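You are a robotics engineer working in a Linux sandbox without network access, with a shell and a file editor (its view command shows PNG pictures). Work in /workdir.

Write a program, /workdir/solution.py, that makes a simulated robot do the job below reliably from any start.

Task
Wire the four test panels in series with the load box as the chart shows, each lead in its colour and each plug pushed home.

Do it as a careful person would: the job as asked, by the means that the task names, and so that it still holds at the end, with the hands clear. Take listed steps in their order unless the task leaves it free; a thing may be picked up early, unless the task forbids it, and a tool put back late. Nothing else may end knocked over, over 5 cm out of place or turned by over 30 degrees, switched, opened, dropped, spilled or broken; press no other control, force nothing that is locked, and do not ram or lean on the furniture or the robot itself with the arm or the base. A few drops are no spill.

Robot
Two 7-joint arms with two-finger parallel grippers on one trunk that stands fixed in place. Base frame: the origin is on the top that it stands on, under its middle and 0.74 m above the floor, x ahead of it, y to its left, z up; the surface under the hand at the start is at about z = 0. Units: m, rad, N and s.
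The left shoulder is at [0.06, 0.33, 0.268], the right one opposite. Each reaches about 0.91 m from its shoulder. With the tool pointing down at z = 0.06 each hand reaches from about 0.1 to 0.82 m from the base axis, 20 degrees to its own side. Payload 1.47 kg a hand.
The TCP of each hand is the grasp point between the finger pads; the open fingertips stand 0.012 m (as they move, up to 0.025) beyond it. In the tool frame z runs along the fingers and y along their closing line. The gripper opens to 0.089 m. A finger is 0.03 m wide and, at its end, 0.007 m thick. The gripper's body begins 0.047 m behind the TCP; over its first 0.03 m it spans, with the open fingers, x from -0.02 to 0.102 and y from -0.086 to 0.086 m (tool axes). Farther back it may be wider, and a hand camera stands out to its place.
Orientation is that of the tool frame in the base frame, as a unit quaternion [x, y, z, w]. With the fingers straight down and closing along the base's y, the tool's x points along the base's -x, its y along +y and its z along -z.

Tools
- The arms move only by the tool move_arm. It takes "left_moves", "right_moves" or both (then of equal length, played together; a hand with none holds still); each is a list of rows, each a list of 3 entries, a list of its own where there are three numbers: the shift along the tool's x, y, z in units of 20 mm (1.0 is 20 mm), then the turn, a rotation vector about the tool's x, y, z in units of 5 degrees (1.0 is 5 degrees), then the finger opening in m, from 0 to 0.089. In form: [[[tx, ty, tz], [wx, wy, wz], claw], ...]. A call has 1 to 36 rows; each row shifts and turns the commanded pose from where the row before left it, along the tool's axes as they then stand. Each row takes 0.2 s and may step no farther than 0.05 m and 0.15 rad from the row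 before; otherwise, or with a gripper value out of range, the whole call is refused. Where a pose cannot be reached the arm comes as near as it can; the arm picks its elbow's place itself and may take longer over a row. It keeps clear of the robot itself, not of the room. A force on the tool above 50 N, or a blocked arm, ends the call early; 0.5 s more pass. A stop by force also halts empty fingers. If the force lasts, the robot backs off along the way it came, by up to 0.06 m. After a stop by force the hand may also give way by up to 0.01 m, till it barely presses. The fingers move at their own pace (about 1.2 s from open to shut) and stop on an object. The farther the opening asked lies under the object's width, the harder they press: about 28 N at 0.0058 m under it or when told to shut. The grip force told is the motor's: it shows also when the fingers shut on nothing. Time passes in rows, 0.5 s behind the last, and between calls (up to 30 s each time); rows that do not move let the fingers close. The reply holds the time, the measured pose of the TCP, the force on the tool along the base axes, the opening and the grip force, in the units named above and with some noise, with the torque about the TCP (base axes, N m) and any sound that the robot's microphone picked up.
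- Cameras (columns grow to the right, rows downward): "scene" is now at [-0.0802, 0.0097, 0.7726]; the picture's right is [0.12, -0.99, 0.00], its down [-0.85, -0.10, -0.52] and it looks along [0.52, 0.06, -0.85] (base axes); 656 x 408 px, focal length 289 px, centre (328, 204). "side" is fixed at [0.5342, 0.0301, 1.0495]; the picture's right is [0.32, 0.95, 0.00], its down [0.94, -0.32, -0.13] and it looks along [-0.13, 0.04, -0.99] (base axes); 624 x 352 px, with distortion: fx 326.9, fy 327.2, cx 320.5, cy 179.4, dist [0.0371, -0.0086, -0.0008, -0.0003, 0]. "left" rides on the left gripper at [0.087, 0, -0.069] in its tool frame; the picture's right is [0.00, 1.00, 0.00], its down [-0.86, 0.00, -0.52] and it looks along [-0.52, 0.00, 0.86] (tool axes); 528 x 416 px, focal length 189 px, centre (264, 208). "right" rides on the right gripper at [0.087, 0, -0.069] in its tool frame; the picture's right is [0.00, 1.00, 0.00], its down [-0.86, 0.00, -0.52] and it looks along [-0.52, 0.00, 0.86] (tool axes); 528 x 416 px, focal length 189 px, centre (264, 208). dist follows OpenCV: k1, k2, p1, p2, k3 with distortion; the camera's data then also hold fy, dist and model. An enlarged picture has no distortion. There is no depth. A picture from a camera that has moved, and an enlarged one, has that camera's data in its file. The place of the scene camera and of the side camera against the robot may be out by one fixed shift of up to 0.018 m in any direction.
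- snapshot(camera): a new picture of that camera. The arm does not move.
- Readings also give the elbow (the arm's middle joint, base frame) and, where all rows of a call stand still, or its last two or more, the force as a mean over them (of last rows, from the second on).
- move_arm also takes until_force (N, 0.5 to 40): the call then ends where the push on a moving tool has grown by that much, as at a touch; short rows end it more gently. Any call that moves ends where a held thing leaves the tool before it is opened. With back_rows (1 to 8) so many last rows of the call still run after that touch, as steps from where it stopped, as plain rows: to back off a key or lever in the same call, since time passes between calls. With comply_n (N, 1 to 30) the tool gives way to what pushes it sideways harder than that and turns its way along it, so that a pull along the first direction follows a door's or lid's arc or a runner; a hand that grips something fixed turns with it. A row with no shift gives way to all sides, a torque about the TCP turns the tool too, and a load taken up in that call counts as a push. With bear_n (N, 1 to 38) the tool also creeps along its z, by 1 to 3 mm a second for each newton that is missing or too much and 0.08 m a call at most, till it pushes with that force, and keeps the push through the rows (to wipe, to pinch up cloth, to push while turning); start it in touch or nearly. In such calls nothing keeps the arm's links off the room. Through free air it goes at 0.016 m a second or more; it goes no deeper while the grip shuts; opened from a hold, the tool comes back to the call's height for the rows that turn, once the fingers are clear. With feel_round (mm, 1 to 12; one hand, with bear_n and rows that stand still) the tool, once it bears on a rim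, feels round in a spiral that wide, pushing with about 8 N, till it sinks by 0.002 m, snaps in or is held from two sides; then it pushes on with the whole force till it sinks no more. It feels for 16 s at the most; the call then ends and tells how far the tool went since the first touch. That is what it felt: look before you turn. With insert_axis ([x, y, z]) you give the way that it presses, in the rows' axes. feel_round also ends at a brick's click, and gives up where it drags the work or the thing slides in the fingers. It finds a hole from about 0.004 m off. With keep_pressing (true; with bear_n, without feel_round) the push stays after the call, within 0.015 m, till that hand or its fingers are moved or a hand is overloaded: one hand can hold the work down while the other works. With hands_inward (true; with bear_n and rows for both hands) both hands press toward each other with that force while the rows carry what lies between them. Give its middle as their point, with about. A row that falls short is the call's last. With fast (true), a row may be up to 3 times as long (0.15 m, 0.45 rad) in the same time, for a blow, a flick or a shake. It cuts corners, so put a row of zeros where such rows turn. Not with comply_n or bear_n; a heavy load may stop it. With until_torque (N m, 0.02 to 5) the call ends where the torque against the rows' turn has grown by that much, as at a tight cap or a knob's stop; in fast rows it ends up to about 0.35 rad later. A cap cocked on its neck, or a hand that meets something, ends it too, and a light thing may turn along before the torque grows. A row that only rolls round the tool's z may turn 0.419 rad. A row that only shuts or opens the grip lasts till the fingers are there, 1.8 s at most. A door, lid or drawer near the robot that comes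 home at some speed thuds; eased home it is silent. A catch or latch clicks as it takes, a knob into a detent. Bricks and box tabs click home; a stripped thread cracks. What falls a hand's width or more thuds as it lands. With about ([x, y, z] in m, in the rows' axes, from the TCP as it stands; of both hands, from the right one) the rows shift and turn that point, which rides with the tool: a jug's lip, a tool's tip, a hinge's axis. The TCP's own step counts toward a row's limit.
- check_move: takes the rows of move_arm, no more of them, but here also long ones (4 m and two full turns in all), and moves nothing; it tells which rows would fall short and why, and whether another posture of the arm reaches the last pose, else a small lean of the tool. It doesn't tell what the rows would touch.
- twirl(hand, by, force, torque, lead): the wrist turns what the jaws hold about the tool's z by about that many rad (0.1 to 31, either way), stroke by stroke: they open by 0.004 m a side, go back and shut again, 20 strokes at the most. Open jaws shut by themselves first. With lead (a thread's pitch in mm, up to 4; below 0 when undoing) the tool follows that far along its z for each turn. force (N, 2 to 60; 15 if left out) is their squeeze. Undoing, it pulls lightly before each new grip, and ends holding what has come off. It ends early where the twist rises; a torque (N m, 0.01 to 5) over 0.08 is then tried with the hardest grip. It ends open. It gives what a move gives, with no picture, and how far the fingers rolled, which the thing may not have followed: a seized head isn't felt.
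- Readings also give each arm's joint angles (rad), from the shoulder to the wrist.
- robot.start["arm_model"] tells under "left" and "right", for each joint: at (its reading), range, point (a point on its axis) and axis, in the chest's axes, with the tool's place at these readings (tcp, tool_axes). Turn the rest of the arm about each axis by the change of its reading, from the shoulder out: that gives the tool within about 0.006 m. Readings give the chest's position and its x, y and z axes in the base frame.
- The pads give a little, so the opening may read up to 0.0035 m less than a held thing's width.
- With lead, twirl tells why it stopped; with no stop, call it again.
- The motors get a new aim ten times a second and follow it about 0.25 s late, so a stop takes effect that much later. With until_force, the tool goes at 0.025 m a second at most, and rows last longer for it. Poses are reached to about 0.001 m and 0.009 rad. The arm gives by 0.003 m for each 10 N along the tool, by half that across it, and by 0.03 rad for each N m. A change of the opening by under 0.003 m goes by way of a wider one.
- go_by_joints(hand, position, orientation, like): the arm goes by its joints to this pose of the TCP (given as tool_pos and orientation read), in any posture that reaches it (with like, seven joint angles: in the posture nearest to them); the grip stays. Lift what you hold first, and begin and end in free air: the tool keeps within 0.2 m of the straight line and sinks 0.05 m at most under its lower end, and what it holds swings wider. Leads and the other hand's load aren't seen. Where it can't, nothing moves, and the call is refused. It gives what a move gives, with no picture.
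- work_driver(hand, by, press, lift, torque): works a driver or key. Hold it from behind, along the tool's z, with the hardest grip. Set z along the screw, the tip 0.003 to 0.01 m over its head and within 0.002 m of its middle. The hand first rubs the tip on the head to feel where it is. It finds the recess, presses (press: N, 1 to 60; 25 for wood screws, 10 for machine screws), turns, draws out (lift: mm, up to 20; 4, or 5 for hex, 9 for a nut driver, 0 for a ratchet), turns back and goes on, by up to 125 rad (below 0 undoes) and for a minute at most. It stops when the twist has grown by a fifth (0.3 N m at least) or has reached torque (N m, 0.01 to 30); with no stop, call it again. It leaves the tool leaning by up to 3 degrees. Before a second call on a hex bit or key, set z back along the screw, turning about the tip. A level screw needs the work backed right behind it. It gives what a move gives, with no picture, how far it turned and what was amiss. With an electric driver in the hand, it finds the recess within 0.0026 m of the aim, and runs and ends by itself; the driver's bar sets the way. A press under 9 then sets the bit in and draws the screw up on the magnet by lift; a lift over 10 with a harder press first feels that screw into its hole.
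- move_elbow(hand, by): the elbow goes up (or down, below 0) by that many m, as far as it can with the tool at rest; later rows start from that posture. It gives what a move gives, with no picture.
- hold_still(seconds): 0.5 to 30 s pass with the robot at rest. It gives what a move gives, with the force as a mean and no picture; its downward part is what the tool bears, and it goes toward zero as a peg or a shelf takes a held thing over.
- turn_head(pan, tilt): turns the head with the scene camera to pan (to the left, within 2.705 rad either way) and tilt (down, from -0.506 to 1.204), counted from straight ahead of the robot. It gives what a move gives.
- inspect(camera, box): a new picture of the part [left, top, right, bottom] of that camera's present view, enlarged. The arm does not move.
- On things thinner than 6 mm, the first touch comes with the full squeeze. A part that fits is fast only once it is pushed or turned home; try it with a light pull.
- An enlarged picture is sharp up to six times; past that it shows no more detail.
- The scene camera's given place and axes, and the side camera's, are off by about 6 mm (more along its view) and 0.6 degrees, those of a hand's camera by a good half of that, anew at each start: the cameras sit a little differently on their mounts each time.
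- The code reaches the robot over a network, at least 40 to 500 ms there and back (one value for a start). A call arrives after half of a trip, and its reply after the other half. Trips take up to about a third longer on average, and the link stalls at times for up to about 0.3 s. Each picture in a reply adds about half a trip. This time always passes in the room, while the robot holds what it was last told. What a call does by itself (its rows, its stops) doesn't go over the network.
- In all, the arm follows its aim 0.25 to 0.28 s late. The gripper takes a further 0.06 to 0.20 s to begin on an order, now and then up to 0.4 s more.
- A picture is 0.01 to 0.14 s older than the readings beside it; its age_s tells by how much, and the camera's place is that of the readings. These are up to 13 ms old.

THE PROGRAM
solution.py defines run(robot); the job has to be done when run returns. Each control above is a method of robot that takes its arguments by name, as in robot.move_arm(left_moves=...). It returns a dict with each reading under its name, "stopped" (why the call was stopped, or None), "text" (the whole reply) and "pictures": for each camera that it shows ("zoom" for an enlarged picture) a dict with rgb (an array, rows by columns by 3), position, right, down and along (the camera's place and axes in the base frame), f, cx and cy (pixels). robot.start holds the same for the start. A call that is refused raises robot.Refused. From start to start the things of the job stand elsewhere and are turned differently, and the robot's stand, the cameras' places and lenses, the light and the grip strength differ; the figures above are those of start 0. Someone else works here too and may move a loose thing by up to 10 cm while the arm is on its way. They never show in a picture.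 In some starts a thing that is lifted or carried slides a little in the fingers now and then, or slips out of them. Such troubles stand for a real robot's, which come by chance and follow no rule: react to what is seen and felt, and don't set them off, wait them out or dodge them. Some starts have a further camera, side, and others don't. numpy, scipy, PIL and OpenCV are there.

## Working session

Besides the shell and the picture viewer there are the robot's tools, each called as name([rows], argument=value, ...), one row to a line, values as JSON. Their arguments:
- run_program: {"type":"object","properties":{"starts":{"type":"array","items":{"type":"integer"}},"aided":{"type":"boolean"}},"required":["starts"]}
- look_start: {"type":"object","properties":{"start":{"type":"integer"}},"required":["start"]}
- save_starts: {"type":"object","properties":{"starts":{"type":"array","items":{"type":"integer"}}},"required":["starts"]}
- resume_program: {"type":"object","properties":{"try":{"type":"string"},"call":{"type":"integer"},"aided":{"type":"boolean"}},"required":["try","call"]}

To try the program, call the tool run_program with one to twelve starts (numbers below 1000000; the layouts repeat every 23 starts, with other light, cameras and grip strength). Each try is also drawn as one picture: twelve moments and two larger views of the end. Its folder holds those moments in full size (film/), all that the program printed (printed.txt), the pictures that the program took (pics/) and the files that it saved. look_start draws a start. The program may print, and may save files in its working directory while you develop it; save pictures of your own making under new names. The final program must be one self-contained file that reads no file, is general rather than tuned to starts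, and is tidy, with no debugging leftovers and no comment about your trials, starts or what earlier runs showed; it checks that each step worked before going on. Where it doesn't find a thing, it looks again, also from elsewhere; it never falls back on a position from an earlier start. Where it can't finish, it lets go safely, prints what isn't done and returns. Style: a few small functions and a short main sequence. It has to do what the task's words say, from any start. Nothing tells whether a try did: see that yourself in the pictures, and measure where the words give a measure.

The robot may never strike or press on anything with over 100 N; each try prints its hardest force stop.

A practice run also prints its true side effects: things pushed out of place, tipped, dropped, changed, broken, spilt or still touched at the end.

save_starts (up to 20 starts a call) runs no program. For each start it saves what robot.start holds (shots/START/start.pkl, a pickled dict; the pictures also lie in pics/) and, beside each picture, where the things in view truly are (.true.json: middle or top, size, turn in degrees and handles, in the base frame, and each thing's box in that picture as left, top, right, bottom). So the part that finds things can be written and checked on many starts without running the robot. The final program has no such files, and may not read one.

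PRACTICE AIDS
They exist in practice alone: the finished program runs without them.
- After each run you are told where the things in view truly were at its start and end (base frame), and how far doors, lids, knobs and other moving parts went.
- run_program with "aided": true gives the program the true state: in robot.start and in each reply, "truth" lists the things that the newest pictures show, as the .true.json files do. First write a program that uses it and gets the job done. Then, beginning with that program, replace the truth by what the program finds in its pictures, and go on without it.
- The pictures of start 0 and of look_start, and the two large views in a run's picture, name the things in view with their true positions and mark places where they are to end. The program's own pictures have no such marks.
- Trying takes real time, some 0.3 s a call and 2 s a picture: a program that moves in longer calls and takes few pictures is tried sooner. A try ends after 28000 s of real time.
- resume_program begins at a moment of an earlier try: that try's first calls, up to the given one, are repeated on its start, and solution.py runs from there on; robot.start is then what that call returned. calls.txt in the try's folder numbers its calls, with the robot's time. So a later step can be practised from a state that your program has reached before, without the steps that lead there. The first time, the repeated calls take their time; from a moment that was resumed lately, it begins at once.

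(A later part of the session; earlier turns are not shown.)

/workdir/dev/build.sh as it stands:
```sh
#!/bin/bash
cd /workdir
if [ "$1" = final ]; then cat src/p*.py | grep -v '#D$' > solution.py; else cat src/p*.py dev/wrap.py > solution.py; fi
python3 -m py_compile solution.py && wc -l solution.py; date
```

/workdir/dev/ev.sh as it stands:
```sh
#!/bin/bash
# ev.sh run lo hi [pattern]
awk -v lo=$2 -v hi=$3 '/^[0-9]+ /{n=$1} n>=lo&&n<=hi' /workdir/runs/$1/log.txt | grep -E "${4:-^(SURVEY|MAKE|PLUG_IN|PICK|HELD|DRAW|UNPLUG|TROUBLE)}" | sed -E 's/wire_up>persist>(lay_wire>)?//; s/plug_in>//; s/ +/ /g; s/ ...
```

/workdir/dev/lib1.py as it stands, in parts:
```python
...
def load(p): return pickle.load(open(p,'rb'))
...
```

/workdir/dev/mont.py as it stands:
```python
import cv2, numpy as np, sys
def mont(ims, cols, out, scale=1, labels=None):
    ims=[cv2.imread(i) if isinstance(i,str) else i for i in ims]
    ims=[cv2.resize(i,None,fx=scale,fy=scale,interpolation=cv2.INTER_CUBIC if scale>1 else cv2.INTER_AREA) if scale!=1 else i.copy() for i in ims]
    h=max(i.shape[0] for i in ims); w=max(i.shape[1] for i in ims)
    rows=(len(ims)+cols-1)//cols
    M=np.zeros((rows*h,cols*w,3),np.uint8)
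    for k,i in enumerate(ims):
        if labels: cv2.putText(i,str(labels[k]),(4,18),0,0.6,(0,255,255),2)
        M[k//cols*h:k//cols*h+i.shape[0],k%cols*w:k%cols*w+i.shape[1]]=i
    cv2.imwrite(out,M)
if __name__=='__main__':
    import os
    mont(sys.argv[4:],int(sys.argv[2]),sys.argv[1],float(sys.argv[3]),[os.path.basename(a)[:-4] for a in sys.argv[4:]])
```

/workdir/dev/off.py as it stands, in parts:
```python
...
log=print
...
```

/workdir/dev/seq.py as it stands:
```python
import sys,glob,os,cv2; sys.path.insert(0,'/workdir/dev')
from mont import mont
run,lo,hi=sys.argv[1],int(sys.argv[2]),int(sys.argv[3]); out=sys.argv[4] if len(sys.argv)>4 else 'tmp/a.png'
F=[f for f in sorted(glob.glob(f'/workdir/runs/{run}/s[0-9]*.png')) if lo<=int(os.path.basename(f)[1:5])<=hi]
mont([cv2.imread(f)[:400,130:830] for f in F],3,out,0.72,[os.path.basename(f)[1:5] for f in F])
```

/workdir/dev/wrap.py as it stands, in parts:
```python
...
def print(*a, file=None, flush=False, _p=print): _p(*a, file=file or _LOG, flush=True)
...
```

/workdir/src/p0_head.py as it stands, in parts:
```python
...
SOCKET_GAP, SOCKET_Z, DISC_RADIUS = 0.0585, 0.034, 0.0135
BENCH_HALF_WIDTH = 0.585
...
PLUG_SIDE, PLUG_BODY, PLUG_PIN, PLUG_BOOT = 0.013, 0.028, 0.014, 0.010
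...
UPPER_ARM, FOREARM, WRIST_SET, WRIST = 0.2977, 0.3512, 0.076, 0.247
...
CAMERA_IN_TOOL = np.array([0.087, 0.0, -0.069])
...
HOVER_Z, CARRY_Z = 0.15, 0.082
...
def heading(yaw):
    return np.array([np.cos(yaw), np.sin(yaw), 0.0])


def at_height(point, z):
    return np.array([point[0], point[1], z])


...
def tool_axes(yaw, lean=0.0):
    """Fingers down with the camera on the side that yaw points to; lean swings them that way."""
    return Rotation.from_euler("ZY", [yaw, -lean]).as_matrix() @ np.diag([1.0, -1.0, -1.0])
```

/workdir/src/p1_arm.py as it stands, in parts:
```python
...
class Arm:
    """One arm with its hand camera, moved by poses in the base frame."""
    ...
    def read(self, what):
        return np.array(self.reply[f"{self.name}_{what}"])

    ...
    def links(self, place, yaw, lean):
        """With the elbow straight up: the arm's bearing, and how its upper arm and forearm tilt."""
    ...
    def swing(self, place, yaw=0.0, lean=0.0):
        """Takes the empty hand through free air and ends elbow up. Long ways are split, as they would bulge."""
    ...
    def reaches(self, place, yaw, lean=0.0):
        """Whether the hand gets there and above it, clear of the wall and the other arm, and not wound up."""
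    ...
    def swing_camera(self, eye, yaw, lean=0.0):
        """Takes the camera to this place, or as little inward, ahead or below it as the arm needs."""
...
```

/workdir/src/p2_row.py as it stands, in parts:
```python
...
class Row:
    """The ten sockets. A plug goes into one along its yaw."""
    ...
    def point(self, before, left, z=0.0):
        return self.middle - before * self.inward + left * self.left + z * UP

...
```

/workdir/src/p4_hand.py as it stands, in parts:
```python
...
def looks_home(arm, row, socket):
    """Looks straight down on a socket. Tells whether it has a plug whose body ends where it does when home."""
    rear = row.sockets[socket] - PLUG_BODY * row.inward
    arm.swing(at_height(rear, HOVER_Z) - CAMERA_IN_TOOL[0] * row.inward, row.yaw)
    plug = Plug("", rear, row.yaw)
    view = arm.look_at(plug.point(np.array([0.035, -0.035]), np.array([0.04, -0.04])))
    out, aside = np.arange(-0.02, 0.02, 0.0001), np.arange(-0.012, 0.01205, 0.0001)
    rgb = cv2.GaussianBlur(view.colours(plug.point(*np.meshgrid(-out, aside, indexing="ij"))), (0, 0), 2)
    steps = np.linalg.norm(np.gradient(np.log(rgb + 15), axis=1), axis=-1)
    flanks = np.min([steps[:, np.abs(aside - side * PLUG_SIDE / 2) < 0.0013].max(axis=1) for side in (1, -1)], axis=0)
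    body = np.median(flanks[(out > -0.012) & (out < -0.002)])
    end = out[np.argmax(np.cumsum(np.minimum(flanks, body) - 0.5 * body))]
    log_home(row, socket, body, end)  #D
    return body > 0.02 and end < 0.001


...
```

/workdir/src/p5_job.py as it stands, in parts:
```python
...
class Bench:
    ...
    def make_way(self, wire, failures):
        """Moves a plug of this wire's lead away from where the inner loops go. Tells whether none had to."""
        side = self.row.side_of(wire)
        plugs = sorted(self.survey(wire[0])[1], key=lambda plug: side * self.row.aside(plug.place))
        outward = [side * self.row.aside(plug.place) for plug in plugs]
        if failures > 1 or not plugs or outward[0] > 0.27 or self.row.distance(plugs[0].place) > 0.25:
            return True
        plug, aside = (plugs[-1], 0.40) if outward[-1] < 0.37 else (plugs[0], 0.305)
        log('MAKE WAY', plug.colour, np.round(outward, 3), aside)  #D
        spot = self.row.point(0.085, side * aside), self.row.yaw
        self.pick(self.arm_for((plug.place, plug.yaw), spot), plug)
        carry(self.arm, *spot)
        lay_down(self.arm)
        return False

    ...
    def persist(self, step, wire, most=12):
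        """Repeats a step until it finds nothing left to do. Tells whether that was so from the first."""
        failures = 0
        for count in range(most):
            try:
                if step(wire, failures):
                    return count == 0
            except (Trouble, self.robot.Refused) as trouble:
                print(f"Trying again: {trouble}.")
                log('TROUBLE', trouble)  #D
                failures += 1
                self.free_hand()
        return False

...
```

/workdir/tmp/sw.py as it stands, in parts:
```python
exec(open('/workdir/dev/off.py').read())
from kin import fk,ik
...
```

```bash
cd /workdir && python3 - <<'E'
f='src/p5_job.py'; s=open(f).read()
s=s.replace("                    return count == 0\n","                    return count == 0\n                failures = 0\n"); open(f,'w').write(s)
exec(open('/workdir/dev/off.py').read())
class F: pass
r=F(); r.start={}
for fx in (0.365,0.42,0.5):
  for my in (-0.105,0,0.11):
    row=Row(np.array([[fx,my+SOCKET_GAP/2+.135*(2-k),.034] for k in range(5)])); o=''
    for h in ('left','right'):
        a=Arm(r,h); a.wall=BENCH_HALF_WIDTH+a.side*my-0.01
        def t(eye,yaw,lean=0):
            g=[]; a.swing=lambda p,y,l: g.append(p+tool_axes(y,l)@CAMERA_IN_TOOL-eye)
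            try: a.swing_camera(eye,yaw,lean); return '.' if np.abs(g[0]).max()<1e-6 else '(%d,%d,%d)'%tuple((g[0]*100).round())
            except Trouble: return 'X'
        for turn, lean, before, aside, z in [(90, 0, 0.16, 0.28, 0.28), (90, 0, 0.10, 0.17, 0.22), (0, 35, 0.11, 0.0, 0.26),(-90, 30, 0.12, 0.12, 0.25), (-90, 0, 0.16, -0.02, 0.28)]:
            o+=t(row.point(before, SOCKET_GAP / 2 + a.side * aside, z),a.side*np.radians(turn),np.radians(lean))
        o+='|'; a.wall+=0.01
        for b,s in ((.06,0),(.06,.246),(-.05,.386),(.1,.106)): o+=t(row.point(b,a.side*s,.55),0)
        o+='|'+''.join(str(k) for k in range(10) if a.reaches(row.before(k,-PLUG_PIN),0))+'|'+''.join(str(k) for k in range(10) if a.reaches(row.sockets[k]-[.115,0,0],0))+'|%d%d'%tuple(a.reaches(row.point(.085,a.side*s),0) for s in(.4,.305))+'   '
    print(fx,my,o)
E
```

```text
0.365 -0.105 (4,-12,0).X(6,-10,0)(0,-2,0)|.(6,-8,0)..|01234567|345|00   (6,4,0)..(4,0,0).|.(6,8,0).(2,6,0)|0123456789|12345|11   
0.365 0 (4,-4,0)..(4,0,0).|.(4,-4,0)..|012345678|23456|10   (2,2,0)..(2,2,0).|.(4,4,0)..|123456789|34567|10   
0.365 0.11 (6,-10,0).(0,-4,0)(2,0,0)(2,-4,0)|.(6,-10,0).(4,-6,0)|0123456789|45678|11   (2,8,0).X(6,4,0).|.(6,8,0)..|23456789|56|00   
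0.42 -0.105 (6,-6,0).(2,0,0)(4,0,0).|.(4,-2,0)..|01234567|23456|11   (2,0,0)....|.(2,0,0).(2,0,0)|0123456789|0123456789|11   
0.42 0 .....|....|012345678|01234567|11   .....|....|123456789|23456789|11   
0.42 0.11 (4,0,0).(2,-2,0)..|.(2,0,0).(2,-2,0)|0123456789|0123456789|11   (2,4,0).X(2,2,0).|.(4,4,0)..|3456789|34567|10   
0.5 -0.105 (2,0,0)....|(0,0,-2)...|0123456|01234567|11   .....|....|0123456789|0123456789|11   
0.5 0 .....|....|01234567|012345678|11   .....|....|23456789|123456789|11   
0.5 0.11 .....|....|0123456789|0123456789|11   ..(4,0,0)..|(0,0,-4)...|3456789|23456789|11   
```

```bash
cd /workdir && python3 - <<'E'
def sub(f,a,b):
    s=open(f).read(); assert s.count(a)>=1,(f,a); open(f,'w').write(s.replace(a,b,1))
sub('src/p4_hand.py',"    arm.swing(at_height(rear, HOVER_Z) - CAMERA_IN_TOOL[0] * row.inward, row.yaw)\n",
"""    poses = [(at_height(rear, HOVER_Z) - CAMERA_IN_TOOL[0] * heading(yaw), yaw)
             for yaw in row.yaw - arm.side * np.array([0, 0.6, -0.6, 1.2, -1.2, 1.8])]
    arm.swing(*max(poses, key=lambda pose: arm.reaches(*pose)))
""")
sub('src/p5_job.py',"self.row.point(0.085, side * aside)","self.row.point(0.075, side * aside)")
E
dev/build.sh
```

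```text
1102 solution.py
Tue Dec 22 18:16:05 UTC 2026
```

run_program(starts=[0,7,9,11,14,15,16,17,18,19,20,21], aided=true)

```text
start 0: the program ran to its end; ended at 931 s after 500 calls; force stops 0; side effects: none; picture: runs/012_start0/film.png
truly, at the start (base frame, m): red lead middle [0.327, 0.492, 0.003]; red plug middle [0.457, 0.488, 0.007], turned -119.0 degrees; red plug middle [0.399, 0.383, 0.007], turned -119.0 degrees; blue lead middle [0.246, 0.163, 0.003]; blue plug middle [0.377, 0.165, 0.007], turned -116.0 degrees; blue plug middle [0.324, 0.058, 0.007], turned -116.0 degrees; blue lead middle [0.292, 0.078, 0.004]; blue plug middle [0.416, 0.111, 0.007], turned -101.0 degrees; blue plug middle [0.394, -0.006, 0.007], turned -103.0 degrees; blue lead middle [0.236, -0.16, 0.003]; blue plug middle [0.346, -0.08, 0.007], turned -78.0 degrees; blue plug middle [0.357, -0.2, 0.007], turned -84.0 degrees; black lead middle [0.253, -0.163, 0.005]; black plug middle [0.379, -0.155, 0.007], turned -113.0 degrees; black plug middle [0.34, -0.263, 0.007], turned -115.0 degrees
truly, at the end (base frame, m): red lead middle [0.359, 0.211, 0.022]; red plug middle [0.456, 0.347, 0.034], turned -90.0 degrees; red plug middle [0.456, 0.077, 0.034], turned -90.0 degrees; blue lead middle [0.348, 0.224, 0.016]; blue plug middle [0.456, 0.289, 0.034], turned -90.0 degrees; blue plug middle [0.456, 0.212, 0.034], turned -90.0 degrees; blue lead middle [0.356, 0.069, 0.017]; blue plug middle [0.456, 0.154, 0.034], turned -90.0 degrees; blue plug middle [0.456, -0.058, 0.034], turned -90.0 degrees; blue lead middle [0.341, -0.152, 0.015]; blue plug middle [0.456, -0.116, 0.034], turned -90.0 degrees; blue plug middle [0.456, -0.193,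 0.034], turned -90.0 degrees; black lead middle [0.359, -0.116, 0.02]; black plug middle [0.456, 0.019, 0.034], turned -90.0 degrees; black plug middle [0.456, -0.251, 0.034], turned -90.0 degrees

start 7: the program ran to its end; ended at 722 s after 340 calls; force stops 0; side effects: none; picture: runs/012_start7/film.png
truly, at the start (base frame, m): red lead middle [0.305, 0.271, 0.003]; red plug middle [0.418, 0.336, 0.007], turned -87.0 degrees; red plug middle [0.424, 0.216, 0.007], turned -87.0 degrees; blue lead middle [0.225, 0.0, 0.005]; blue plug middle [0.319, 0.072, 0.007], turned -82.0 degrees; blue plug middle [0.36, -0.025, 0.007], turned -80.0 degrees; blue lead middle [0.272, -0.017, 0.003]; blue plug middle [0.403, 0.018, 0.007], turned -103.0 degrees; blue plug middle [0.368, -0.093, 0.007], turned -96.0 degrees; blue lead middle [0.232, -0.13, 0.003]; blue plug middle [0.362, -0.148, 0.007], turned -122.0 degrees; blue plug middle [0.294, -0.245, 0.007], turned -126.0 degrees; black lead middle [0.304, -0.401, 0.003]; black plug middle [0.425, -0.351, 0.007], turned -95.0 degrees; black plug middle [0.415, -0.471, 0.007], turned -95.0 degrees
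truly, at the end (base frame, m): red lead middle [0.359, 0.112, 0.021]; red plug middle [0.456, 0.247, 0.034], turned -90.0 degrees; red plug middle [0.456, -0.023, 0.034], turned -90.0 degrees; blue lead middle [0.341, 0.149, 0.015]; blue plug middle [0.456, 0.189, 0.034], turned -90.0 degrees; blue plug middle [0.456, 0.112, 0.034], turned -90.0 degrees; blue lead middle [0.363, -0.076, 0.018]; blue plug middle [0.456, 0.054, 0.034], turned -90.0 degrees; blue plug middle [0.456, -0.158, 0.034], turned -89.0 degrees; blue lead middle [0.354, -0.242, 0.02]; blue plug middle [0.456, -0.216, 0.034], turned -90.0 degrees; blue plug middle [0.456, -0.293, 0.034], turned -90.0 degrees; black lead middle [0.359, -0.215, 0.019]; black plug middle [0.456, -0.081, 0.034], turned -90.0 degrees; black plug middle [0.456, -0.351, 0.034], turned -91.0 degrees

start 9: the program ran to its end; ended at 778 s after 399 calls; force stops 0; side effects: none; picture: runs/012_start9/film.png
truly, at the start (base frame, m): red lead middle [0.201, 0.22, 0.003]; red plug middle [0.316, 0.28, 0.007], turned -90.0 degrees; red plug middle [0.317, 0.16, 0.007], turned -90.0 degrees; blue lead middle [0.28, 0.036, 0.005]; blue plug middle [0.38, 0.118, 0.007], turned -82.0 degrees; blue plug middle [0.406, -0.003, 0.007], turned -77.0 degrees; blue lead middle [0.268, 0.057, 0.003]; blue plug middle [0.397, 0.052, 0.007], turned -118.0 degrees; blue plug middle [0.339, -0.054, 0.007], turned -124.0 degrees; blue lead middle [0.271, -0.17, 0.003]; blue plug middle [0.381, -0.1, 0.007], turned -84.0 degrees; blue plug middle [0.392, -0.219, 0.007], turned -84.0 degrees; black lead middle [0.341, -0.36, 0.003]; black plug middle [0.472, -0.353, 0.007], turned -114.0 degrees; black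 plug middle [0.423, -0.463, 0.007], turned -114.0 degrees
truly, at the end (base frame, m): red lead middle [0.359, 0.162, 0.02]; red plug middle [0.456, 0.297, 0.034], turned -90.0 degrees; red plug middle [0.456, 0.027, 0.034], turned -90.0 degrees; blue lead middle [0.351, 0.169, 0.013]; blue plug middle [0.456, 0.239, 0.034], turned -90.0 degrees; blue plug middle [0.456, 0.162, 0.034], turned -90.0 degrees; blue lead middle [0.361, 0.017, 0.016]; blue plug middle [0.456, 0.104, 0.034], turned -90.0 degrees; blue plug middle [0.456, -0.108, 0.034], turned -90.0 degrees; blue lead middle [0.341, -0.202, 0.015]; blue plug middle [0.456, -0.166, 0.034], turned -90.0 degrees; blue plug middle [0.456, -0.243, 0.034], turned -90.0 degrees; black lead middle [0.359, -0.166, 0.021]; black plug middle [0.456, -0.031, 0.034], turned -90.0 degrees; black plug middle [0.456, -0.301, 0.034], turned -90.0 degrees

start 11: the program ran to its end; ended at 969 s after 427 calls; force stops 0; side effects: none; picture: runs/012_start11/film.png
truly, at the start (base frame, m): red lead middle [0.19, 0.045, 0.003]; red plug middle [0.249, 0.162, 0.007], turned -54.0 degrees; red plug middle [0.316, 0.069, 0.007], turned -52.0 degrees; blue lead middle [0.263, -0.001, 0.004]; blue plug middle [0.394, 0.006, 0.007], turned -114.0 degrees; blue plug middle [0.332, -0.121, 0.007], turned -128.0 degrees; blue lead middle [0.274, -0.133, 0.003]; blue plug middle [0.381, -0.057, 0.007], turned -83.0 degrees; blue plug middle [0.396, -0.177, 0.007], turned -82.0 degrees; blue lead middle [0.244, -0.297, 0.003]; blue plug middle [0.347, -0.217, 0.007], turned -80.0 degrees; blue plug middle [0.369, -0.335, 0.007], turned -80.0 degrees; black lead middle [0.301, -0.508, 0.003];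 black plug middle [0.396, -0.419, 0.007], turned -74.0 degrees; black plug middle [0.429, -0.534, 0.007], turned -74.0 degrees
truly, at the end (base frame, m): red lead middle [0.36, 0.06, 0.024]; red plug middle [0.456, -0.073, 0.034], turned 90.0 degrees; red plug middle [0.456, 0.197, 0.034], turned 90.0 degrees; blue lead middle [0.345, 0.071, 0.017]; blue plug middle [0.456, 0.139, 0.034], turned -90.0 degrees; blue plug middle [0.456, 0.062, 0.034], turned -90.0 degrees; blue lead middle [0.349, -0.101, 0.015]; blue plug middle [0.456, 0.004, 0.034], turned -90.0 degrees; blue plug middle [0.456, -0.208, 0.034], turned -90.0 degrees; blue lead middle [0.341, -0.3, 0.015]; blue plug middle [0.456, -0.266, 0.034], turned -90.0 degrees; blue plug middle [0.456, -0.343, 0.034], turned -90.0 degrees; black lead middle [0.359, -0.266, 0.021]; black plug middle [0.456, -0.131, 0.034], turned -90.0 degrees; black plug middle [0.456, -0.401, 0.034], turned -90.0 degrees

start 14: the program ran to its end; ended at 672 s after 356 calls; force stops 0; side effects: none; picture: runs/012_start14/film.png
truly, at the start (base frame, m): red lead middle [0.247, 0.315, 0.003]; red plug middle [0.376, 0.295, 0.007], turned -126.0 degrees; red plug middle [0.305, 0.198, 0.007], turned -127.0 degrees; blue lead middle [0.295, 0.164, 0.003]; blue plug middle [0.384, 0.229, 0.007], turned -73.0 degrees; blue plug middle [0.419, 0.114, 0.007], turned -73.0 degrees; blue lead middle [0.277, -0.125, 0.004]; blue plug middle [0.377, -0.042, 0.007], turned -77.0 degrees; blue plug middle [0.403, -0.159, 0.007], turned -77.0 degrees; blue lead middle [0.298, -0.177, 0.003]; blue plug middle [0.415, -0.119, 0.007], turned -90.0 degrees; blue plug middle [0.414, -0.239, 0.007],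 turned -90.0 degrees; black lead middle [0.267, -0.371, 0.003]; black plug middle [0.362, -0.281, 0.007], turned -73.0 degrees; black plug middle [0.396, -0.396, 0.007], turned -73.0 degrees
truly, at the end (base frame, m): red lead middle [0.359, 0.162, 0.021]; red plug middle [0.456, 0.297, 0.034], turned -90.0 degrees; red plug middle [0.456, 0.027, 0.034], turned -90.0 degrees; blue lead middle [0.352, 0.224, 0.016]; blue plug middle [0.456, 0.239, 0.034], turned -90.0 degrees; blue plug middle [0.456, 0.162, 0.034], turned -90.0 degrees; blue lead middle [0.349, -0.002, 0.016]; blue plug middle [0.456, 0.104, 0.034], turned -90.0 degrees; blue plug middle [0.456, -0.108, 0.034], turned -90.0 degrees; blue lead middle [0.382, -0.155, 0.025]; blue plug middle [0.456, -0.166, 0.034], turned -90.0 degrees; blue plug middle [0.456, -0.243, 0.034], turned -90.0 degrees; black lead middle [0.36, -0.164, 0.018]; black plug middle [0.456, -0.031, 0.034], turned -90.0 degrees; black plug middle [0.456, -0.301, 0.034], turned -90.0 degrees

start 15: the program ran to its end; ended at 965 s after 408 calls; force stops 0; side effects: none; picture: runs/012_start15/film.png
truly, at the start (base frame, m): red lead middle [0.283, 0.238, 0.003]; red plug middle [0.391, 0.311, 0.007], turned -82.0 degrees; red plug middle [0.406, 0.192, 0.007], turned -83.0 degrees; blue lead middle [0.248, 0.208, 0.004]; blue plug middle [0.38, 0.236, 0.007], turned -102.0 degrees; blue plug middle [0.341, 0.126, 0.007], turned -101.0 degrees; blue lead middle [0.277, -0.081, 0.004]; blue plug middle [0.408, -0.043, 0.007], turned -97.0 degrees; blue plug middle [0.373, -0.168, 0.007], turned -103.0 degrees; blue lead middle [0.284, -0.211, 0.003]; blue plug middle [0.378, -0.12, 0.007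], turned -78.0 degrees; blue plug middle [0.412, -0.237, 0.007], turned -74.0 degrees; black lead middle [0.172, -0.204, 0.003]; black plug middle [0.299, -0.178, 0.007], turned -103.0 degrees; black plug middle [0.271, -0.283, 0.007], turned -102.0 degrees
truly, at the end (base frame, m): red lead middle [0.37, 0.157, 0.036]; red plug middle [0.456, 0.027, 0.034], turned 90.0 degrees; red plug middle [0.456, 0.297, 0.034], turned 90.0 degrees; blue lead middle [0.374, 0.159, 0.031]; blue plug middle [0.456, 0.239, 0.034], turned -89.0 degrees; blue plug middle [0.456, 0.162, 0.034], turned -90.0 degrees; blue lead middle [0.35, -0.001, 0.014]; blue plug middle [0.456, 0.104, 0.034], turned -90.0 degrees; blue plug middle [0.456, -0.108, 0.034], turned -90.0 degrees; blue lead middle [0.387, -0.147, 0.038]; blue plug middle [0.456, -0.166, 0.034], turned -90.0 degrees; blue plug middle [0.456, -0.243, 0.034], turned -91.0 degrees; black lead middle [0.391, -0.16, 0.02]; black plug middle [0.456, -0.031, 0.034], turned -90.0 degrees; black plug middle [0.456, -0.301, 0.034], turned -89.0 degrees

start 16: the program ran to its end; ended at 601 s after 305 calls; force stops 0; side effects: none; picture: runs/012_start16/film.png
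truly, at the start (base frame, m): red lead middle [0.303, 0.415, 0.003]; red plug middle [0.432, 0.434, 0.007], turned -109.0 degrees; red plug middle [0.393, 0.321, 0.007], turned -109.0 degrees; blue lead middle [0.289, 0.165, 0.003]; blue plug middle [0.42, 0.161, 0.007], turned -119.0 degrees; blue plug middle [0.361, 0.056, 0.007], turned -119.0 degrees; blue lead middle [0.253, 0.033, 0.004]; blue plug middle [0.361, 0.108, 0.007], turned -82.0 degrees; blue plug middle [0.375, -0.013, 0.007], turned -83.0 degrees; blue lead middle [0.219, -0.12, 0.003]; blue plug middle [0.332, -0.054, 0.007], turned -87.0 degrees; blue plug middle [0.338, -0.174, 0.007], turned -87.0 degrees; black lead middle [0.311, -0.318, 0.003]; black plug middle [0.419, -0.244, 0.007], turned -83.0 degrees; black plug middle [0.434, -0.363, 0.007], turned -83.0 degrees
truly, at the end (base frame, m): red lead middle [0.359, 0.211, 0.022]; red plug middle [0.456, 0.347, 0.034], turned -90.0 degrees; red plug middle [0.456, 0.077, 0.034], turned -90.0 degrees; blue lead middle [0.348, 0.221, 0.016]; blue plug middle [0.456, 0.289, 0.034], turned -90.0 degrees; blue plug middle [0.456, 0.212, 0.034], turned -90.0 degrees; blue lead middle [0.355, 0.068, 0.018]; blue plug middle [0.456, 0.154, 0.034], turned -90.0 degrees; blue plug middle [0.456, -0.058, 0.034], turned -90.0 degrees; blue lead middle [0.341, -0.152, 0.015]; blue plug middle [0.456, -0.116, 0.034], turned -90.0 degrees; blue plug middle [0.456, -0.193, 0.034], turned -90.0 degrees; black lead middle [0.359, -0.116, 0.021]; black plug middle [0.456, 0.019, 0.034], turned -90.0 degrees; black plug middle [0.456, -0.251, 0.034], turned -90.0 degrees

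start 17: the program ran to its end; ended at 1011 s after 510 calls; force stops 0; side effects: none; picture: runs/012_start17/film.png
truly, at the start (base frame, m): red lead middle [0.238, 0.077, 0.003]; red plug middle [0.327, 0.166, 0.007], turned -80.0 degrees; red plug middle [0.37, 0.052, 0.007], turned -71.0 degrees; blue lead middle [0.19, 0.043, 0.004]; blue plug middle [0.289, 0.112, 0.007], turned -86.0 degrees; blue plug middle [0.32, 0.009, 0.007], turned -81.0 degrees; blue lead middle [0.193, -0.108, 0.003]; blue plug middle [0.311, -0.052, 0.007], turned -92.0 degrees; blue plug middle [0.307, -0.171, 0.007], turned -92.0 degrees; blue lead middle [0.141, -0.188, 0.004]; blue plug middle [0.247, -0.108, 0.007], turned -80.0 degrees; blue plug middle [0.265, -0.228, 0.007], turned -80.0 degrees; black lead middle [0.192, -0.451, 0.003]; black plug middle [0.294, -0.37, 0.007], turned -79.0 degrees; black plug middle [0.317, -0.487, 0.007], turned -79.0 degrees
truly, at the end (base frame, m): red lead middle [0.275, 0.126, 0.009]; red plug middle [0.406, 0.197, 0.034], turned -90.0 degrees; red plug middle [0.371, 0.053, 0.007], turned -86.0 degrees; blue lead middle [0.291, 0.1, 0.017]; blue plug middle [0.406, 0.139, 0.034], turned -90.0 degrees; blue plug middle [0.406, 0.062, 0.034], turned -90.0 degrees; blue lead middle [0.299, -0.101, 0.016]; blue plug middle [0.406, 0.004, 0.034], turned -90.0 degrees; blue plug middle [0.406, -0.208, 0.034], turned -90.0 degrees; blue lead middle [0.319, -0.352, 0.024]; blue plug middle [0.406, -0.266, 0.034], turned -90.0 degrees; blue plug middle [0.406, -0.343, 0.034], turned -90.0 degrees; black lead middle [0.309, -0.264, 0.026]; black plug middle [0.405, -0.131, 0.034], turned -89.0 degrees; black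 plug middle [0.406, -0.401, 0.034], turned -90.0 degrees

start 18: the program ran to its end; ended at 665 s after 356 calls; force stops 0; side effects: none; picture: runs/012_start18/film.png
truly, at the start (base frame, m): red lead middle [0.285, 0.372, 0.003]; red plug middle [0.415, 0.386, 0.007], turned -111.0 degrees; red plug middle [0.372, 0.274, 0.007], turned -111.0 degrees; blue lead middle [0.304, 0.176, 0.003]; blue plug middle [0.427, 0.22, 0.007], turned -98.0 degrees; blue plug middle [0.41, 0.101, 0.007], turned -98.0 degrees; blue lead middle [0.278, 0.023, 0.003]; blue plug middle [0.403, 0.061, 0.007], turned -100.0 degrees; blue plug middle [0.382, -0.057, 0.007], turned -100.0 degrees; blue lead middle [0.288, -0.015, 0.004]; blue plug middle [0.418, -0.013, 0.007], turned -117.0 degrees; blue plug middle [0.365, -0.121, 0.007], turned -116.0 degrees; black lead middle [0.257, -0.334, 0.003]; black plug middle [0.387, -0.314, 0.007], turned -109.0 degrees; black plug middle [0.348, -0.428, 0.007], turned -109.0 degrees
truly, at the end (base frame, m): red lead middle [0.359, 0.164, 0.021]; red plug middle [0.456, 0.297, 0.034], turned -90.0 degrees; red plug middle [0.456, 0.027, 0.034], turned -90.0 degrees; blue lead middle [0.341, 0.195, 0.015]; blue plug middle [0.456, 0.239, 0.034], turned -90.0 degrees; blue plug middle [0.456, 0.162, 0.034], turned -90.0 degrees; blue lead middle [0.349, -0.001, 0.015]; blue plug middle [0.456, 0.104, 0.034], turned -90.0 degrees; blue plug middle [0.456, -0.108, 0.034], turned -90.0 degrees; blue lead middle [0.341, -0.2, 0.015]; blue plug middle [0.456, -0.166, 0.034], turned -90.0 degrees; blue plug middle [0.456, -0.243, 0.034], turned -90.0 degrees; black lead middle [0.359, -0.165, 0.021];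 black plug middle [0.455, -0.031, 0.034], turned -90.0 degrees; black plug middle [0.456, -0.301, 0.034], turned -90.0 degrees

start 19: the program ran to its end; ended at 749 s after 332 calls; force stops 0; side effects: none; picture: runs/012_start19/film.png
truly, at the start (base frame, m): red lead middle [0.279, 0.483, 0.003]; red plug middle [0.406, 0.515, 0.007], turned -103.0 degrees; red plug middle [0.378, 0.398, 0.007], turned -103.0 degrees; blue lead middle [0.194, 0.144, 0.004]; blue plug middle [0.282, 0.239, 0.007], turned -69.0 degrees; blue plug middle [0.325, 0.128, 0.007], turned -74.0 degrees; blue lead middle [0.267, 0.13, 0.003]; blue plug middle [0.385, 0.188, 0.007], turned -91.0 degrees; blue plug middle [0.381, 0.068, 0.007], turned -89.0 degrees; blue lead middle [0.214, -0.01, 0.003]; blue plug middle [0.343, 0.009, 0.007], turned -109.0 degrees; blue plug middle [0.304, -0.105, 0.007], turned -109.0 degrees; black lead middle [0.266, -0.176, 0.003]; black plug middle [0.383, -0.114, 0.007], turned -90.0 degrees; black plug middle [0.382, -0.234, 0.007], turned -90.0 degrees
truly, at the end (base frame, m): red lead middle [0.359, 0.261, 0.021]; red plug middle [0.456, 0.397, 0.034], turned -90.0 degrees; red plug middle [0.456, 0.127, 0.034], turned -90.0 degrees; blue lead middle [0.341, 0.298, 0.015]; blue plug middle [0.456, 0.339, 0.034], turned -90.0 degrees; blue plug middle [0.456, 0.262, 0.034], turned -90.0 degrees; blue lead middle [0.349, 0.099, 0.015]; blue plug middle [0.456, 0.204, 0.034], turned -90.0 degrees; blue plug middle [0.456, -0.008, 0.034], turned -90.0 degrees; blue lead middle [0.341, -0.101, 0.015]; blue plug middle [0.456, -0.066, 0.034], turned -90.0 degrees; blue plug middle [0.456, -0.143, 0.034],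 turned -90.0 degrees; black lead middle [0.359, -0.067, 0.021]; black plug middle [0.456, 0.069, 0.034], turned -90.0 degrees; black plug middle [0.456, -0.201, 0.034], turned -90.0 degrees

start 20: the program ran to its end; ended at 614 s after 342 calls; force stops 0; side effects: none; picture: runs/012_start20/film.png
truly, at the start (base frame, m): red lead middle [0.269, 0.43, 0.003]; red plug middle [0.399, 0.43, 0.007], turned -118.0 degrees; red plug middle [0.344, 0.324, 0.007], turned -118.0 degrees; blue lead middle [0.246, 0.145, 0.004]; blue plug middle [0.36, 0.208, 0.007], turned -89.0 degrees; blue plug middle [0.363, 0.088, 0.007], turned -89.0 degrees; blue lead middle [0.268, 0.077, 0.003]; blue plug middle [0.381, 0.142, 0.007], turned -87.0 degrees; blue plug middle [0.387, 0.022, 0.007], turned -87.0 degrees; blue lead middle [0.267, -0.08, 0.003]; blue plug middle [0.39, -0.034, 0.007], turned -97.0 degrees; blue plug middle [0.375, -0.154, 0.007], turned -97.0 degrees; black lead middle [0.295, -0.315, 0.003]; black plug middle [0.412, -0.257, 0.007], turned -91.0 degrees; black plug middle [0.411, -0.377, 0.007], turned -91.0 degrees
truly, at the end (base frame, m): red lead middle [0.359, 0.161, 0.021]; red plug middle [0.456, 0.297, 0.034], turned -90.0 degrees; red plug middle [0.456, 0.027, 0.034], turned -90.0 degrees; blue lead middle [0.341, 0.197, 0.015]; blue plug middle [0.456, 0.239, 0.034], turned -90.0 degrees; blue plug middle [0.456, 0.162, 0.034], turned -90.0 degrees; blue lead middle [0.349, -0.001, 0.016]; blue plug middle [0.456, 0.104, 0.034], turned -90.0 degrees; blue plug middle [0.456, -0.108, 0.034], turned -90.0 degrees; blue lead middle [0.341, -0.2, 0.015]; blue plug middle [0.456, -0.166, 0.034], turned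 -90.0 degrees; blue plug middle [0.456, -0.243, 0.034], turned -90.0 degrees; black lead middle [0.359, -0.165, 0.021]; black plug middle [0.456, -0.031, 0.034], turned -90.0 degrees; black plug middle [0.456, -0.301, 0.034], turned -90.0 degrees

start 21: the program ran to its end; ended at 618 s after 307 calls; force stops 0; side effects: none; picture: runs/012_start21/film.png
truly, at the start (base frame, m): red lead middle [0.27, 0.223, 0.003]; red plug middle [0.336, 0.336, 0.007], turned -58.0 degrees; red plug middle [0.4, 0.234, 0.007], turned -58.0 degrees; blue lead middle [0.247, 0.038, 0.004]; blue plug middle [0.368, 0.071, 0.007], turned -103.0 degrees; blue plug middle [0.349, -0.056, 0.007], turned -110.0 degrees; blue lead middle [0.272, -0.087, 0.003]; blue plug middle [0.36, 0.012, 0.007], turned -76.0 degrees; blue plug middle [0.404, -0.123, 0.007], turned -72.0 degrees; blue lead middle [0.267, -0.262, 0.003]; blue plug middle [0.355, -0.166, 0.007], turned -70.0 degrees; blue plug middle [0.397, -0.278, 0.007], turned -70.0 degrees; black lead middle [0.282, -0.393, 0.003]; black plug middle [0.404, -0.345, 0.007], turned -96.0 degrees; black plug middle [0.392, -0.464, 0.007], turned -96.0 degrees
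truly, at the end (base frame, m): red lead middle [0.359, 0.111, 0.021]; red plug middle [0.456, 0.247, 0.034], turned -90.0 degrees; red plug middle [0.456, -0.023, 0.034], turned -90.0 degrees; blue lead middle [0.341, 0.146, 0.015]; blue plug middle [0.456, 0.189, 0.034], turned -90.0 degrees; blue plug middle [0.456, 0.112, 0.034], turned -90.0 degrees; blue lead middle [0.349, -0.051, 0.015]; blue plug middle [0.456, 0.054, 0.034], turned -90.0 degrees; blue plug middle [0.456, -0.158, 0.034], turned -90.0 degrees; blue lead middle [0.341, -0.252, 0.015]; blue plug middle [0.456, -0.216, 0.034], turned -90.0 degrees; blue plug middle [0.456, -0.293, 0.034], turned -90.0 degrees; black lead middle [0.359, -0.215, 0.021]; black plug middle [0.456, -0.081, 0.034], turned -90.0 degrees; black plug middle [0.456, -0.351, 0.034], turned -90.0 degrees
```

```bash
cd /workdir; ls runs | grep -E '^01[12]' | tr '\n' ' '; python3 dev/sum.py 012; python3 - <<'E'
import sys,glob,cv2; sys.path.insert(0,'dev')
from mont import mont
D=sorted(glob.glob('runs/012_*'),key=lambda d:int(d.split('start')[1]))
mont([cv2.imread(d+'/end.png')[40:370] for d in D],3,'tmp/a.png',0.8,[d.split('start')[1] for d in D])
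E
```

```text
012_start0 012_start11 012_start14 012_start15 012_start16 012_start17 012_start18 012_start19 012_start20 012_start21 012_start7 012_start9 0 OK calls 500 real 2257 cpu 204 F23 ey0.39 out (-1.2, 14.0) MAKE WAY [36, 50]; REPUSH [348, 363, 379, 395, 411]+2
7 ends:____dkeeek calls 340 real 1769 cpu 140 F22 ey0.50 out (-0.9, 0.1) MAKE WAY [32]; DRAW OUT [164]
9 OK calls 399 real 2073 cpu 169 F22 ey0.40 out (-1.0, 0.6) MAKE WAY [32, 48]; the fingers met something on their way t [172]; DRAW OUT [197, 291]
11 OK calls 427 real 2409 cpu 172 F21 ey0.46 out (-0.5, 0.5) MAKE WAY [32, 35]; no arm reaches there [32, 35]; the fingers met something on their way t [197]; a lead got caught or slipped out while i [214, 232]; DRAW OUT [239, 251]; the plug has shifted in the fingers [288]
14 OK calls 356 real 1562 cpu 139 F22 ey0.45 out (-0.5, 0.3) MAKE WAY [32, 46]
15 OK calls 408 real 2452 cpu 188 F22 ey0.47 out (-0.5, 0.2) MAKE WAY [32, 46, 63, 66]; no arm reaches there [63, 66]; DRAW OUT [211, 250, 288, 321]; THUD [331]
16 OK calls 305 real 1405 cpu 123 F21 ey0.46 out (-0.8, 0.5) 
17 ends:_eee_keeek calls 510 real 2411 cpu 364 F26 ey0.53 out (-0.6, 4.4) LEANT [14]; the left arm was stopped on its way [14]; MAKE WAY [31, 34, 41]; no arm reaches there [31, 34]; REPUSH [88, 177]; there is no room to grip a blue lead [121, 124]; there is no room to grip a red lead [255, 258, 261, 264, 267]+30
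18 ends:deeed_eeek calls 356 real 1598 cpu 133 F22 ey0.42 out (-0.6, 0.5) a lead got caught or slipped out while i [199]
19 ends:__eedkeeek calls 332 real 1642 cpu 138 F23 ey0.48 out (-0.5, 0.5) MAKE WAY [36, 49]
20 OK calls 342 real 1475 cpu 128 F21 ey0.41 out (-0.6, -0.2) MAKE WAY [36]
21 OK calls 307 real 1411 cpu 124 F21 ey0.51 out (-1.0, -0.2) 
```

View /workdir/tmp/a.png

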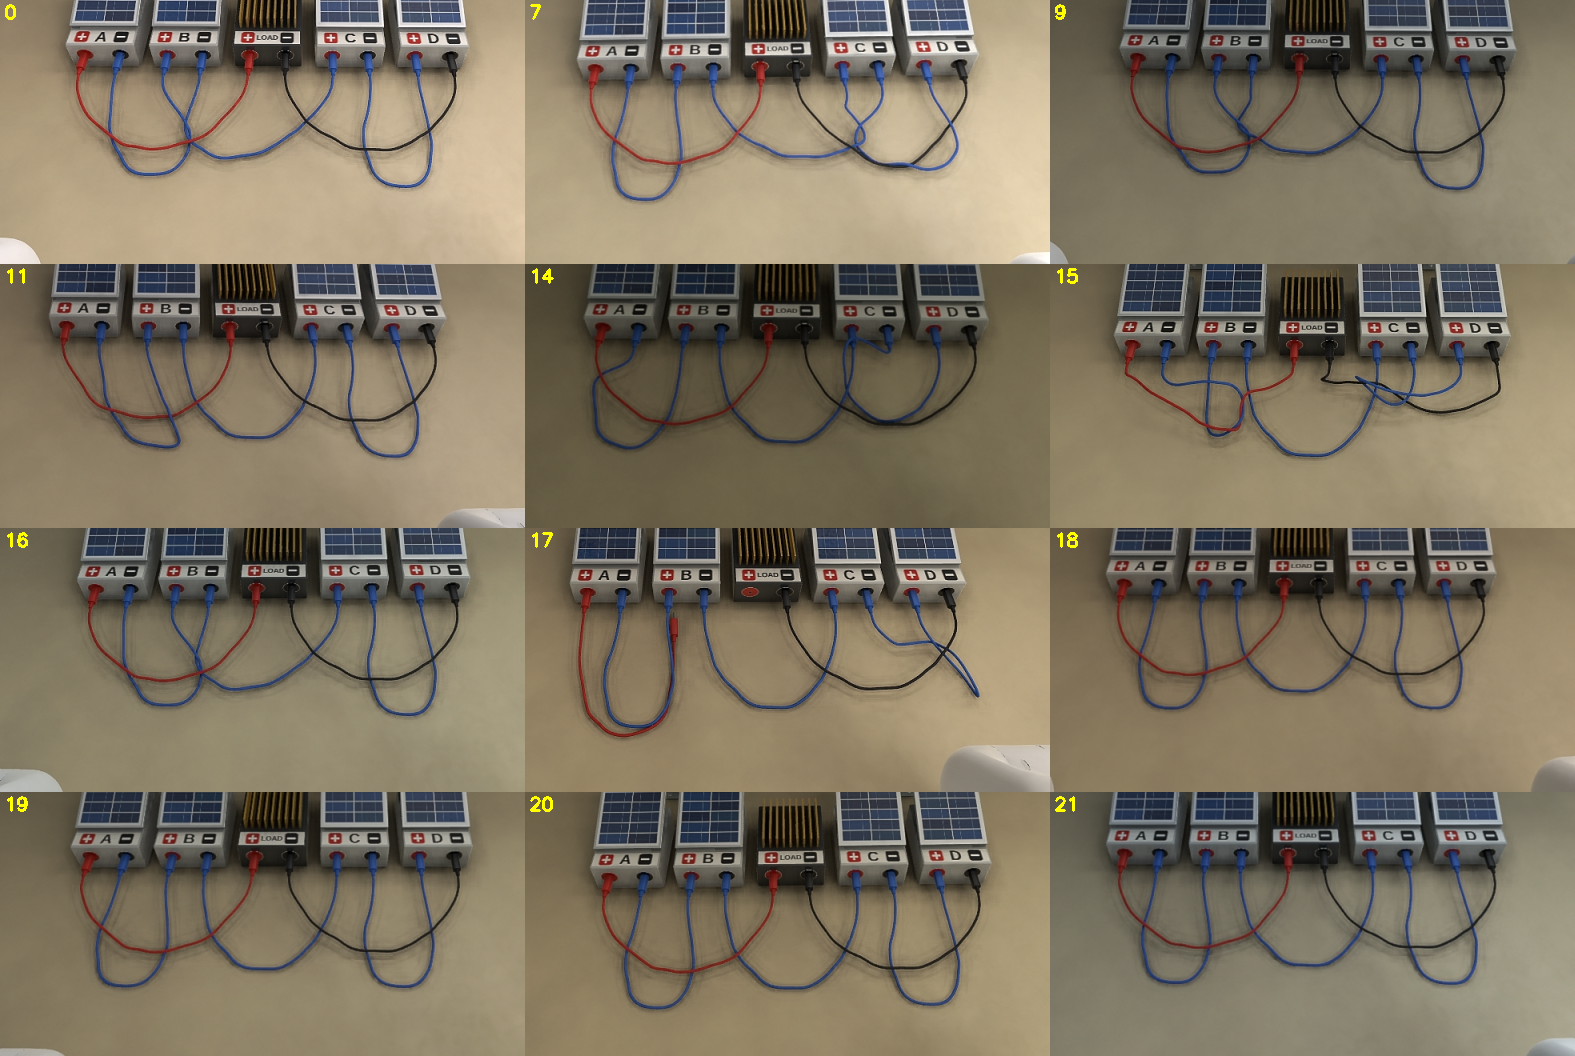

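```bash
cd /workdir && grep -h '^HOME' runs/012_start0/log.txt | awk '$7>0.9 || $5<0.04' | cut -c1-90; cat runs/012_start0/log.txt | grep -E '^(Not done|All five)'; echo; dev/ev.sh 012_start17 5 58 '(measure_row>swing.* L t|^row|^cal|MAKE|TROUBLE|SURVEY)' 250 | cut -c1-210; echo; for s in 0 7 9 14 15 16; do grep -h '^SURVEY' runs/012_start$s/log.txt | tail -3 | cut -c1-110; done
```

```text
HOME 341 9 body 0.009 out 11.4 black [-12.1   1.   -0.1] 90
HOME 358 9 body 0.009 out 10.3 black [-12.1   1.   -0.1] 91
HOME 373 9 body 0.019 out -0.3 black [-12.1   1.   -0.1] 91
HOME 389 9 body 0.008 out 14.0 black [-12.1   1.   -0.1] 91
HOME 405 9 body 0.012 out 9.7 black [-12.1   1.   -0.1] 91
HOME 421 9 body 0.021 out 1.3 black [-12.1   1.   -0.1] 91
HOME 439 9 body 0.015 out 7.3 black [-12.1   1.   -0.1] 91
HOME 495 9 body 0.031 out 0.5 black [-12.1   1.   -0.1] 91
All five leads are in and every plug is home.

row 0.9500102 [ 0.412 -0.064 0.034]
8 wire_up>measure_row>swing_camera>swing L t=16.4 [0.312, 0.0688, 0.2106] yaw 89.9 F [0.2, -0.2, -0.1] w 0.0251 ey 0.3647 
10 wire_up>measure_row>swing_camera>swing L t=17.8 [0.3116, 0.0188, 0.1512] yaw 89.8 F [-0.2, -0.3, 0.2] w 0.0251 ey 0.3155 
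12 wire_up>measure_row>swing_camera>swing L t=19.8 [0.27, -0.0643, 0.1534] yaw -0.1 F [-0.3, 0.6, -0.5] w 0.0251 ey 0.2909 
14 wire_up>measure_row>swing_camera>swing L t=24.1 [0.3231, 0.079, 0.1433] yaw -77.1 F [-0.4, 0.3, 0.4] w 0.0251 ey 0.3858 ['the left forearm leant on something, up to 46 N', 'hardest press of base, trunk or ar
TROUBLE the left arm was stopped on its way
15 wire_up>measure_row>swing_camera>swing L t=25.5 [0.2516, 0.0031, 0.2111] yaw -90.1 F [-0.4, 0.2, -0.4] w 0.0251 ey 0.3532 ['hardest press of base, trunk or arm so far: 45 N', 'stops so far: 1']
cal 29 0.6858346063606016 1.9113073660130622 [ 0.417 0.4173 0.4176 0.4182 0.4183 0.197 0.062 -0.0726 -0.2076 -0.3423 0.0339 0.034 0.0341 0.034 0.0341] MOUNT [[0.00068, -0.00092, 0.00734, 0.00426, -0.00292, -0.0
cal 29 0.6933296630587011 1.9452825190344916 [ 0.417 0.4173 0.4176 0.4182 0.4183 0.197 0.062 -0.0726 -0.2076 -0.3423 0.0339 0.034 0.0341 0.034 0.0341] MOUNT [[0.00068, -0.00092, 0.00735, 0.00426, -0.00294, -0.0
SURVEY 31 [1.42-1.42 c6 L380 m22] 
MAKE WAY red [0.154 0.269] 0.4
TROUBLE no arm reaches there
SURVEY 34 [1.43-1.42 c7 L380 m22] 
MAKE WAY red [0.154 0.269] 0.4
TROUBLE no arm reaches there
SURVEY 37 [1.43-1.42 c6 L384 m22] 
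SURVEY 41 [1.34-1.29 c6 L380 m24] 
MAKE WAY black [0.267 0.384] 0.305
SURVEY 55 [1.32-1.29 c5 L384 m23] 
SURVEY 58 [1.37-1.37 c5 L380 m25] [1.37-1.35 c4 L384 m26] [1.37-1.36 c5 L384 m24] 

SURVEY 474 [1-2 c11 L388 m33] [7-8 c11 L388 m33] [3-6 c8 L392 m35] extra []
SURVEY 482 [4-0 c6 L400 m38] extra []
SURVEY 491 [5-9 c9 L400 m35] extra []
SURVEY 313 [1-2 c7 L384 m37] [8-7 c12 L396 m31] [3-6 c10 L384 m31] extra []
SURVEY 322 [4-0 c6 L400 m39] extra []
SURVEY 331 [5-9 c9 L396 m35] extra []
SURVEY 369 [1-2 c10 L392 m30] [8-7 c7 L388 m36] [6-3 c10 L380 m30] extra [1.1]
SURVEY 381 [4-0 c5 L400 m39] extra []
SURVEY 390 [5-9 c6 L400 m37] extra [1.13, 1.06]
SURVEY 326 [1-2 c10 L380 m34] [7-8 c14 L380 m31] [3-6 c6 L388 m38] extra []
SURVEY 338 [4-0 c5 L400 m39] extra []
SURVEY 347 [5-9 c5 L396 m39] extra []
SURVEY 378 [1-2 c16 L376 m30] [7-8 c1153 L124 m1] [6-3 c6 L388 m33] extra []
SURVEY 390 [4-0 c14 L400 m31] extra []
SURVEY 399 [5-9 c21 L360 m28] extra [1.04]
SURVEY 279 [1-2 c10 L392 m34] [8-7 c8 L384 m36] [3-6 c7 L392 m35] extra []
SURVEY 287 [4-0 c6 L400 m38] extra []
SURVEY 296 [5-9 c6 L400 m37] extra []
```

```bash
cd /workdir && cat > tmp/el.py <<'E'
exec(open('/workdir/dev/off.py').read())
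import re,collections
class F: pass
r=F(); r.start=pickle.load(open('/workdir/shots/17/start.pkl','rb'))
print(np.round(r.start['arm_model']['left']['range'],2).tolist())
A={'L':Arm(r,'left'),'R':Arm(r,'right')}
E=collections.defaultdict(list)
for d in glob.glob('/workdir/runs/012_*'):
    for l in open(d+'/log.txt'):
        m=re.match(r'(\d+) (\S+) ([LR]) t=\S+ \[(.*?)\] yaw (\S+) .* ey (\S+)',l)
        if m and int(m.group(1))>4 and 'spot_row' not in l:
            a=A[m.group(3)]; p=np.array(m.group(4).split(','),float)
            b,u,f=a.links(p,np.radians(float(m.group(5))),0)
            e=a.side*(float(m.group(6))-(a.shoulder+UPPER_ARM*np.sin(u)*heading(b))[1])
            E['>'.join(m.group(2).split('>')[-2:])+(' cal' if 'measure' in l else '')].append(e)
for k,v in E.items(): print(k,len(v),np.percentile(v,[0,50,100]).round(3))
E
python3 tmp/el.py | grep -E 'range|\[\[|swing|carry|rise|push'; grep -E 'measure_row>swing_camera>swing L' runs/012_start11/log.txt | cut -c1-150
```

```text
[[-3.05, 3.05], [-2.02, 2.06], [-3.05, 3.05], [-0.05, 3.16], [-3.05, 3.05], [-1.66, 3.11], [-3.05, 3.05]]
swing_camera>swing cal 120 [-0.007  0.     0.065]
park>swing cal 24 [-0.002  0.001  0.003]
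swing_camera>swing 356 [-0.008 -0.001  0.005]
pick>swing 138 [-0.008 -0.001  0.005]
carry>move 270 [-0.037  0.003  0.041]
rise>move 210 [-0.056  0.001  0.042]
park>swing 152 [-0.004  0.     0.005]
push_home>rest 128 [-0.012 -0.001  0.032]
looks_home>swing 160 [-0.005 -0.001  0.004]
grip_cable>swing 9 [-0.002 -0.001  0.005]
swing>swing 7 [-0.004  0.     0.002]
grip_seated>swing 9 [-0.002  0.001  0.004]
8 wire_up>measure_row>swing_camera>swing L t=18.0 [0.3556, 0.1236, 0.2105] yaw 89.0 F [-0.1, 0.0, 0.4] w 0.0249 ey 0.3556  
10 wire_up>measure_row>swing_camera>swing L t=20.8 [0.374, 0.0135, 0.1507] yaw 89.0 F [-0.6, -0.6, -0.6] w 0.0249 ey 0.288  
12 wire_up>measure_row>swing_camera>swing L t=23.8 [0.3303, -0.0692, 0.1538] yaw -1.2 F [-0.9, -0.2, 0.0] w 0.0249 ey 0.2726  
14 wire_up>measure_row>swing_camera>swing L t=29.4 [0.3551, 0.0912, 0.1471] yaw -90.9 F [-0.1, -0.1, -0.3] w 0.0249 ey 0.3804  
16 wire_up>measure_row>swing_camera>swing L t=32.0 [0.3128, -0.0017, 0.2111] yaw -91.0 F [1.4, 0.4, 0.4] w 0.0249 ey 0.3238  
```

```bash
cd /workdir && python3 dev/seq.py 012_start15 25 345; dev/ev.sh 012_start15 25 345 '^(MAKE|PLUG_IN|DRAW|TROUBLE)' 80 | tr '\n' ';'
```

```text
MAKE WAY red [0.194 0.314] 0.4;MAKE WAY red [0.196 0.401] 0.305;MAKE WAY black [0.175 0.279] 0.4;TROUBLE no arm reaches there;MAKE WAY black [0.175 0.279] 0.4;TROUBLE no arm reaches there;PLUG_IN blue [0.3783 0.2377] -16 -> 1;PLUG_IN blue [0.3386 0.1272] -14 -> 2;PLUG_IN blue [ 0.3747 -0.1206] 12 -> 7;PLUG_IN blue [ 0.4096 -0.2393] 12 -> 8;PLUG_IN blue [ 0.396 -0.1779] -8 -> 6;PLUG_IN blue [ 0.4069 -0.0419] -16 -> 3;PLUG_IN red [0.466 0.3362] 33 -> 4;DRAW OUT 6 [0.4227 0.3074] 0.6215655707438017;PLUG_IN red [0.3907 0.4003] 53 -> 4;PLUG_IN red [0.12 0.0202] -149 -> 0;DRAW OUT 32 [0.2574 0.0772] -3.119056697500165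;PLUG_IN red [0.2903 0.0633] 24 -> 0;PLUG_IN black [ 0.269 -0.2817] -12 -> 9;DRAW OUT 72 [ 0.1977 -0.1444] 2.9920519685676754;PLUG_IN black [ 0.3017 -0.2805] -88 -> 5;PLUG_IN black [ 0.2679 -0.2742] -91 -> 9;DRAW OUT 4 [ 0.2687 -0.2302] -1.5888537708706258;PLUG_IN black [ 0.3362 -0.2546] -12 -> 9;
```

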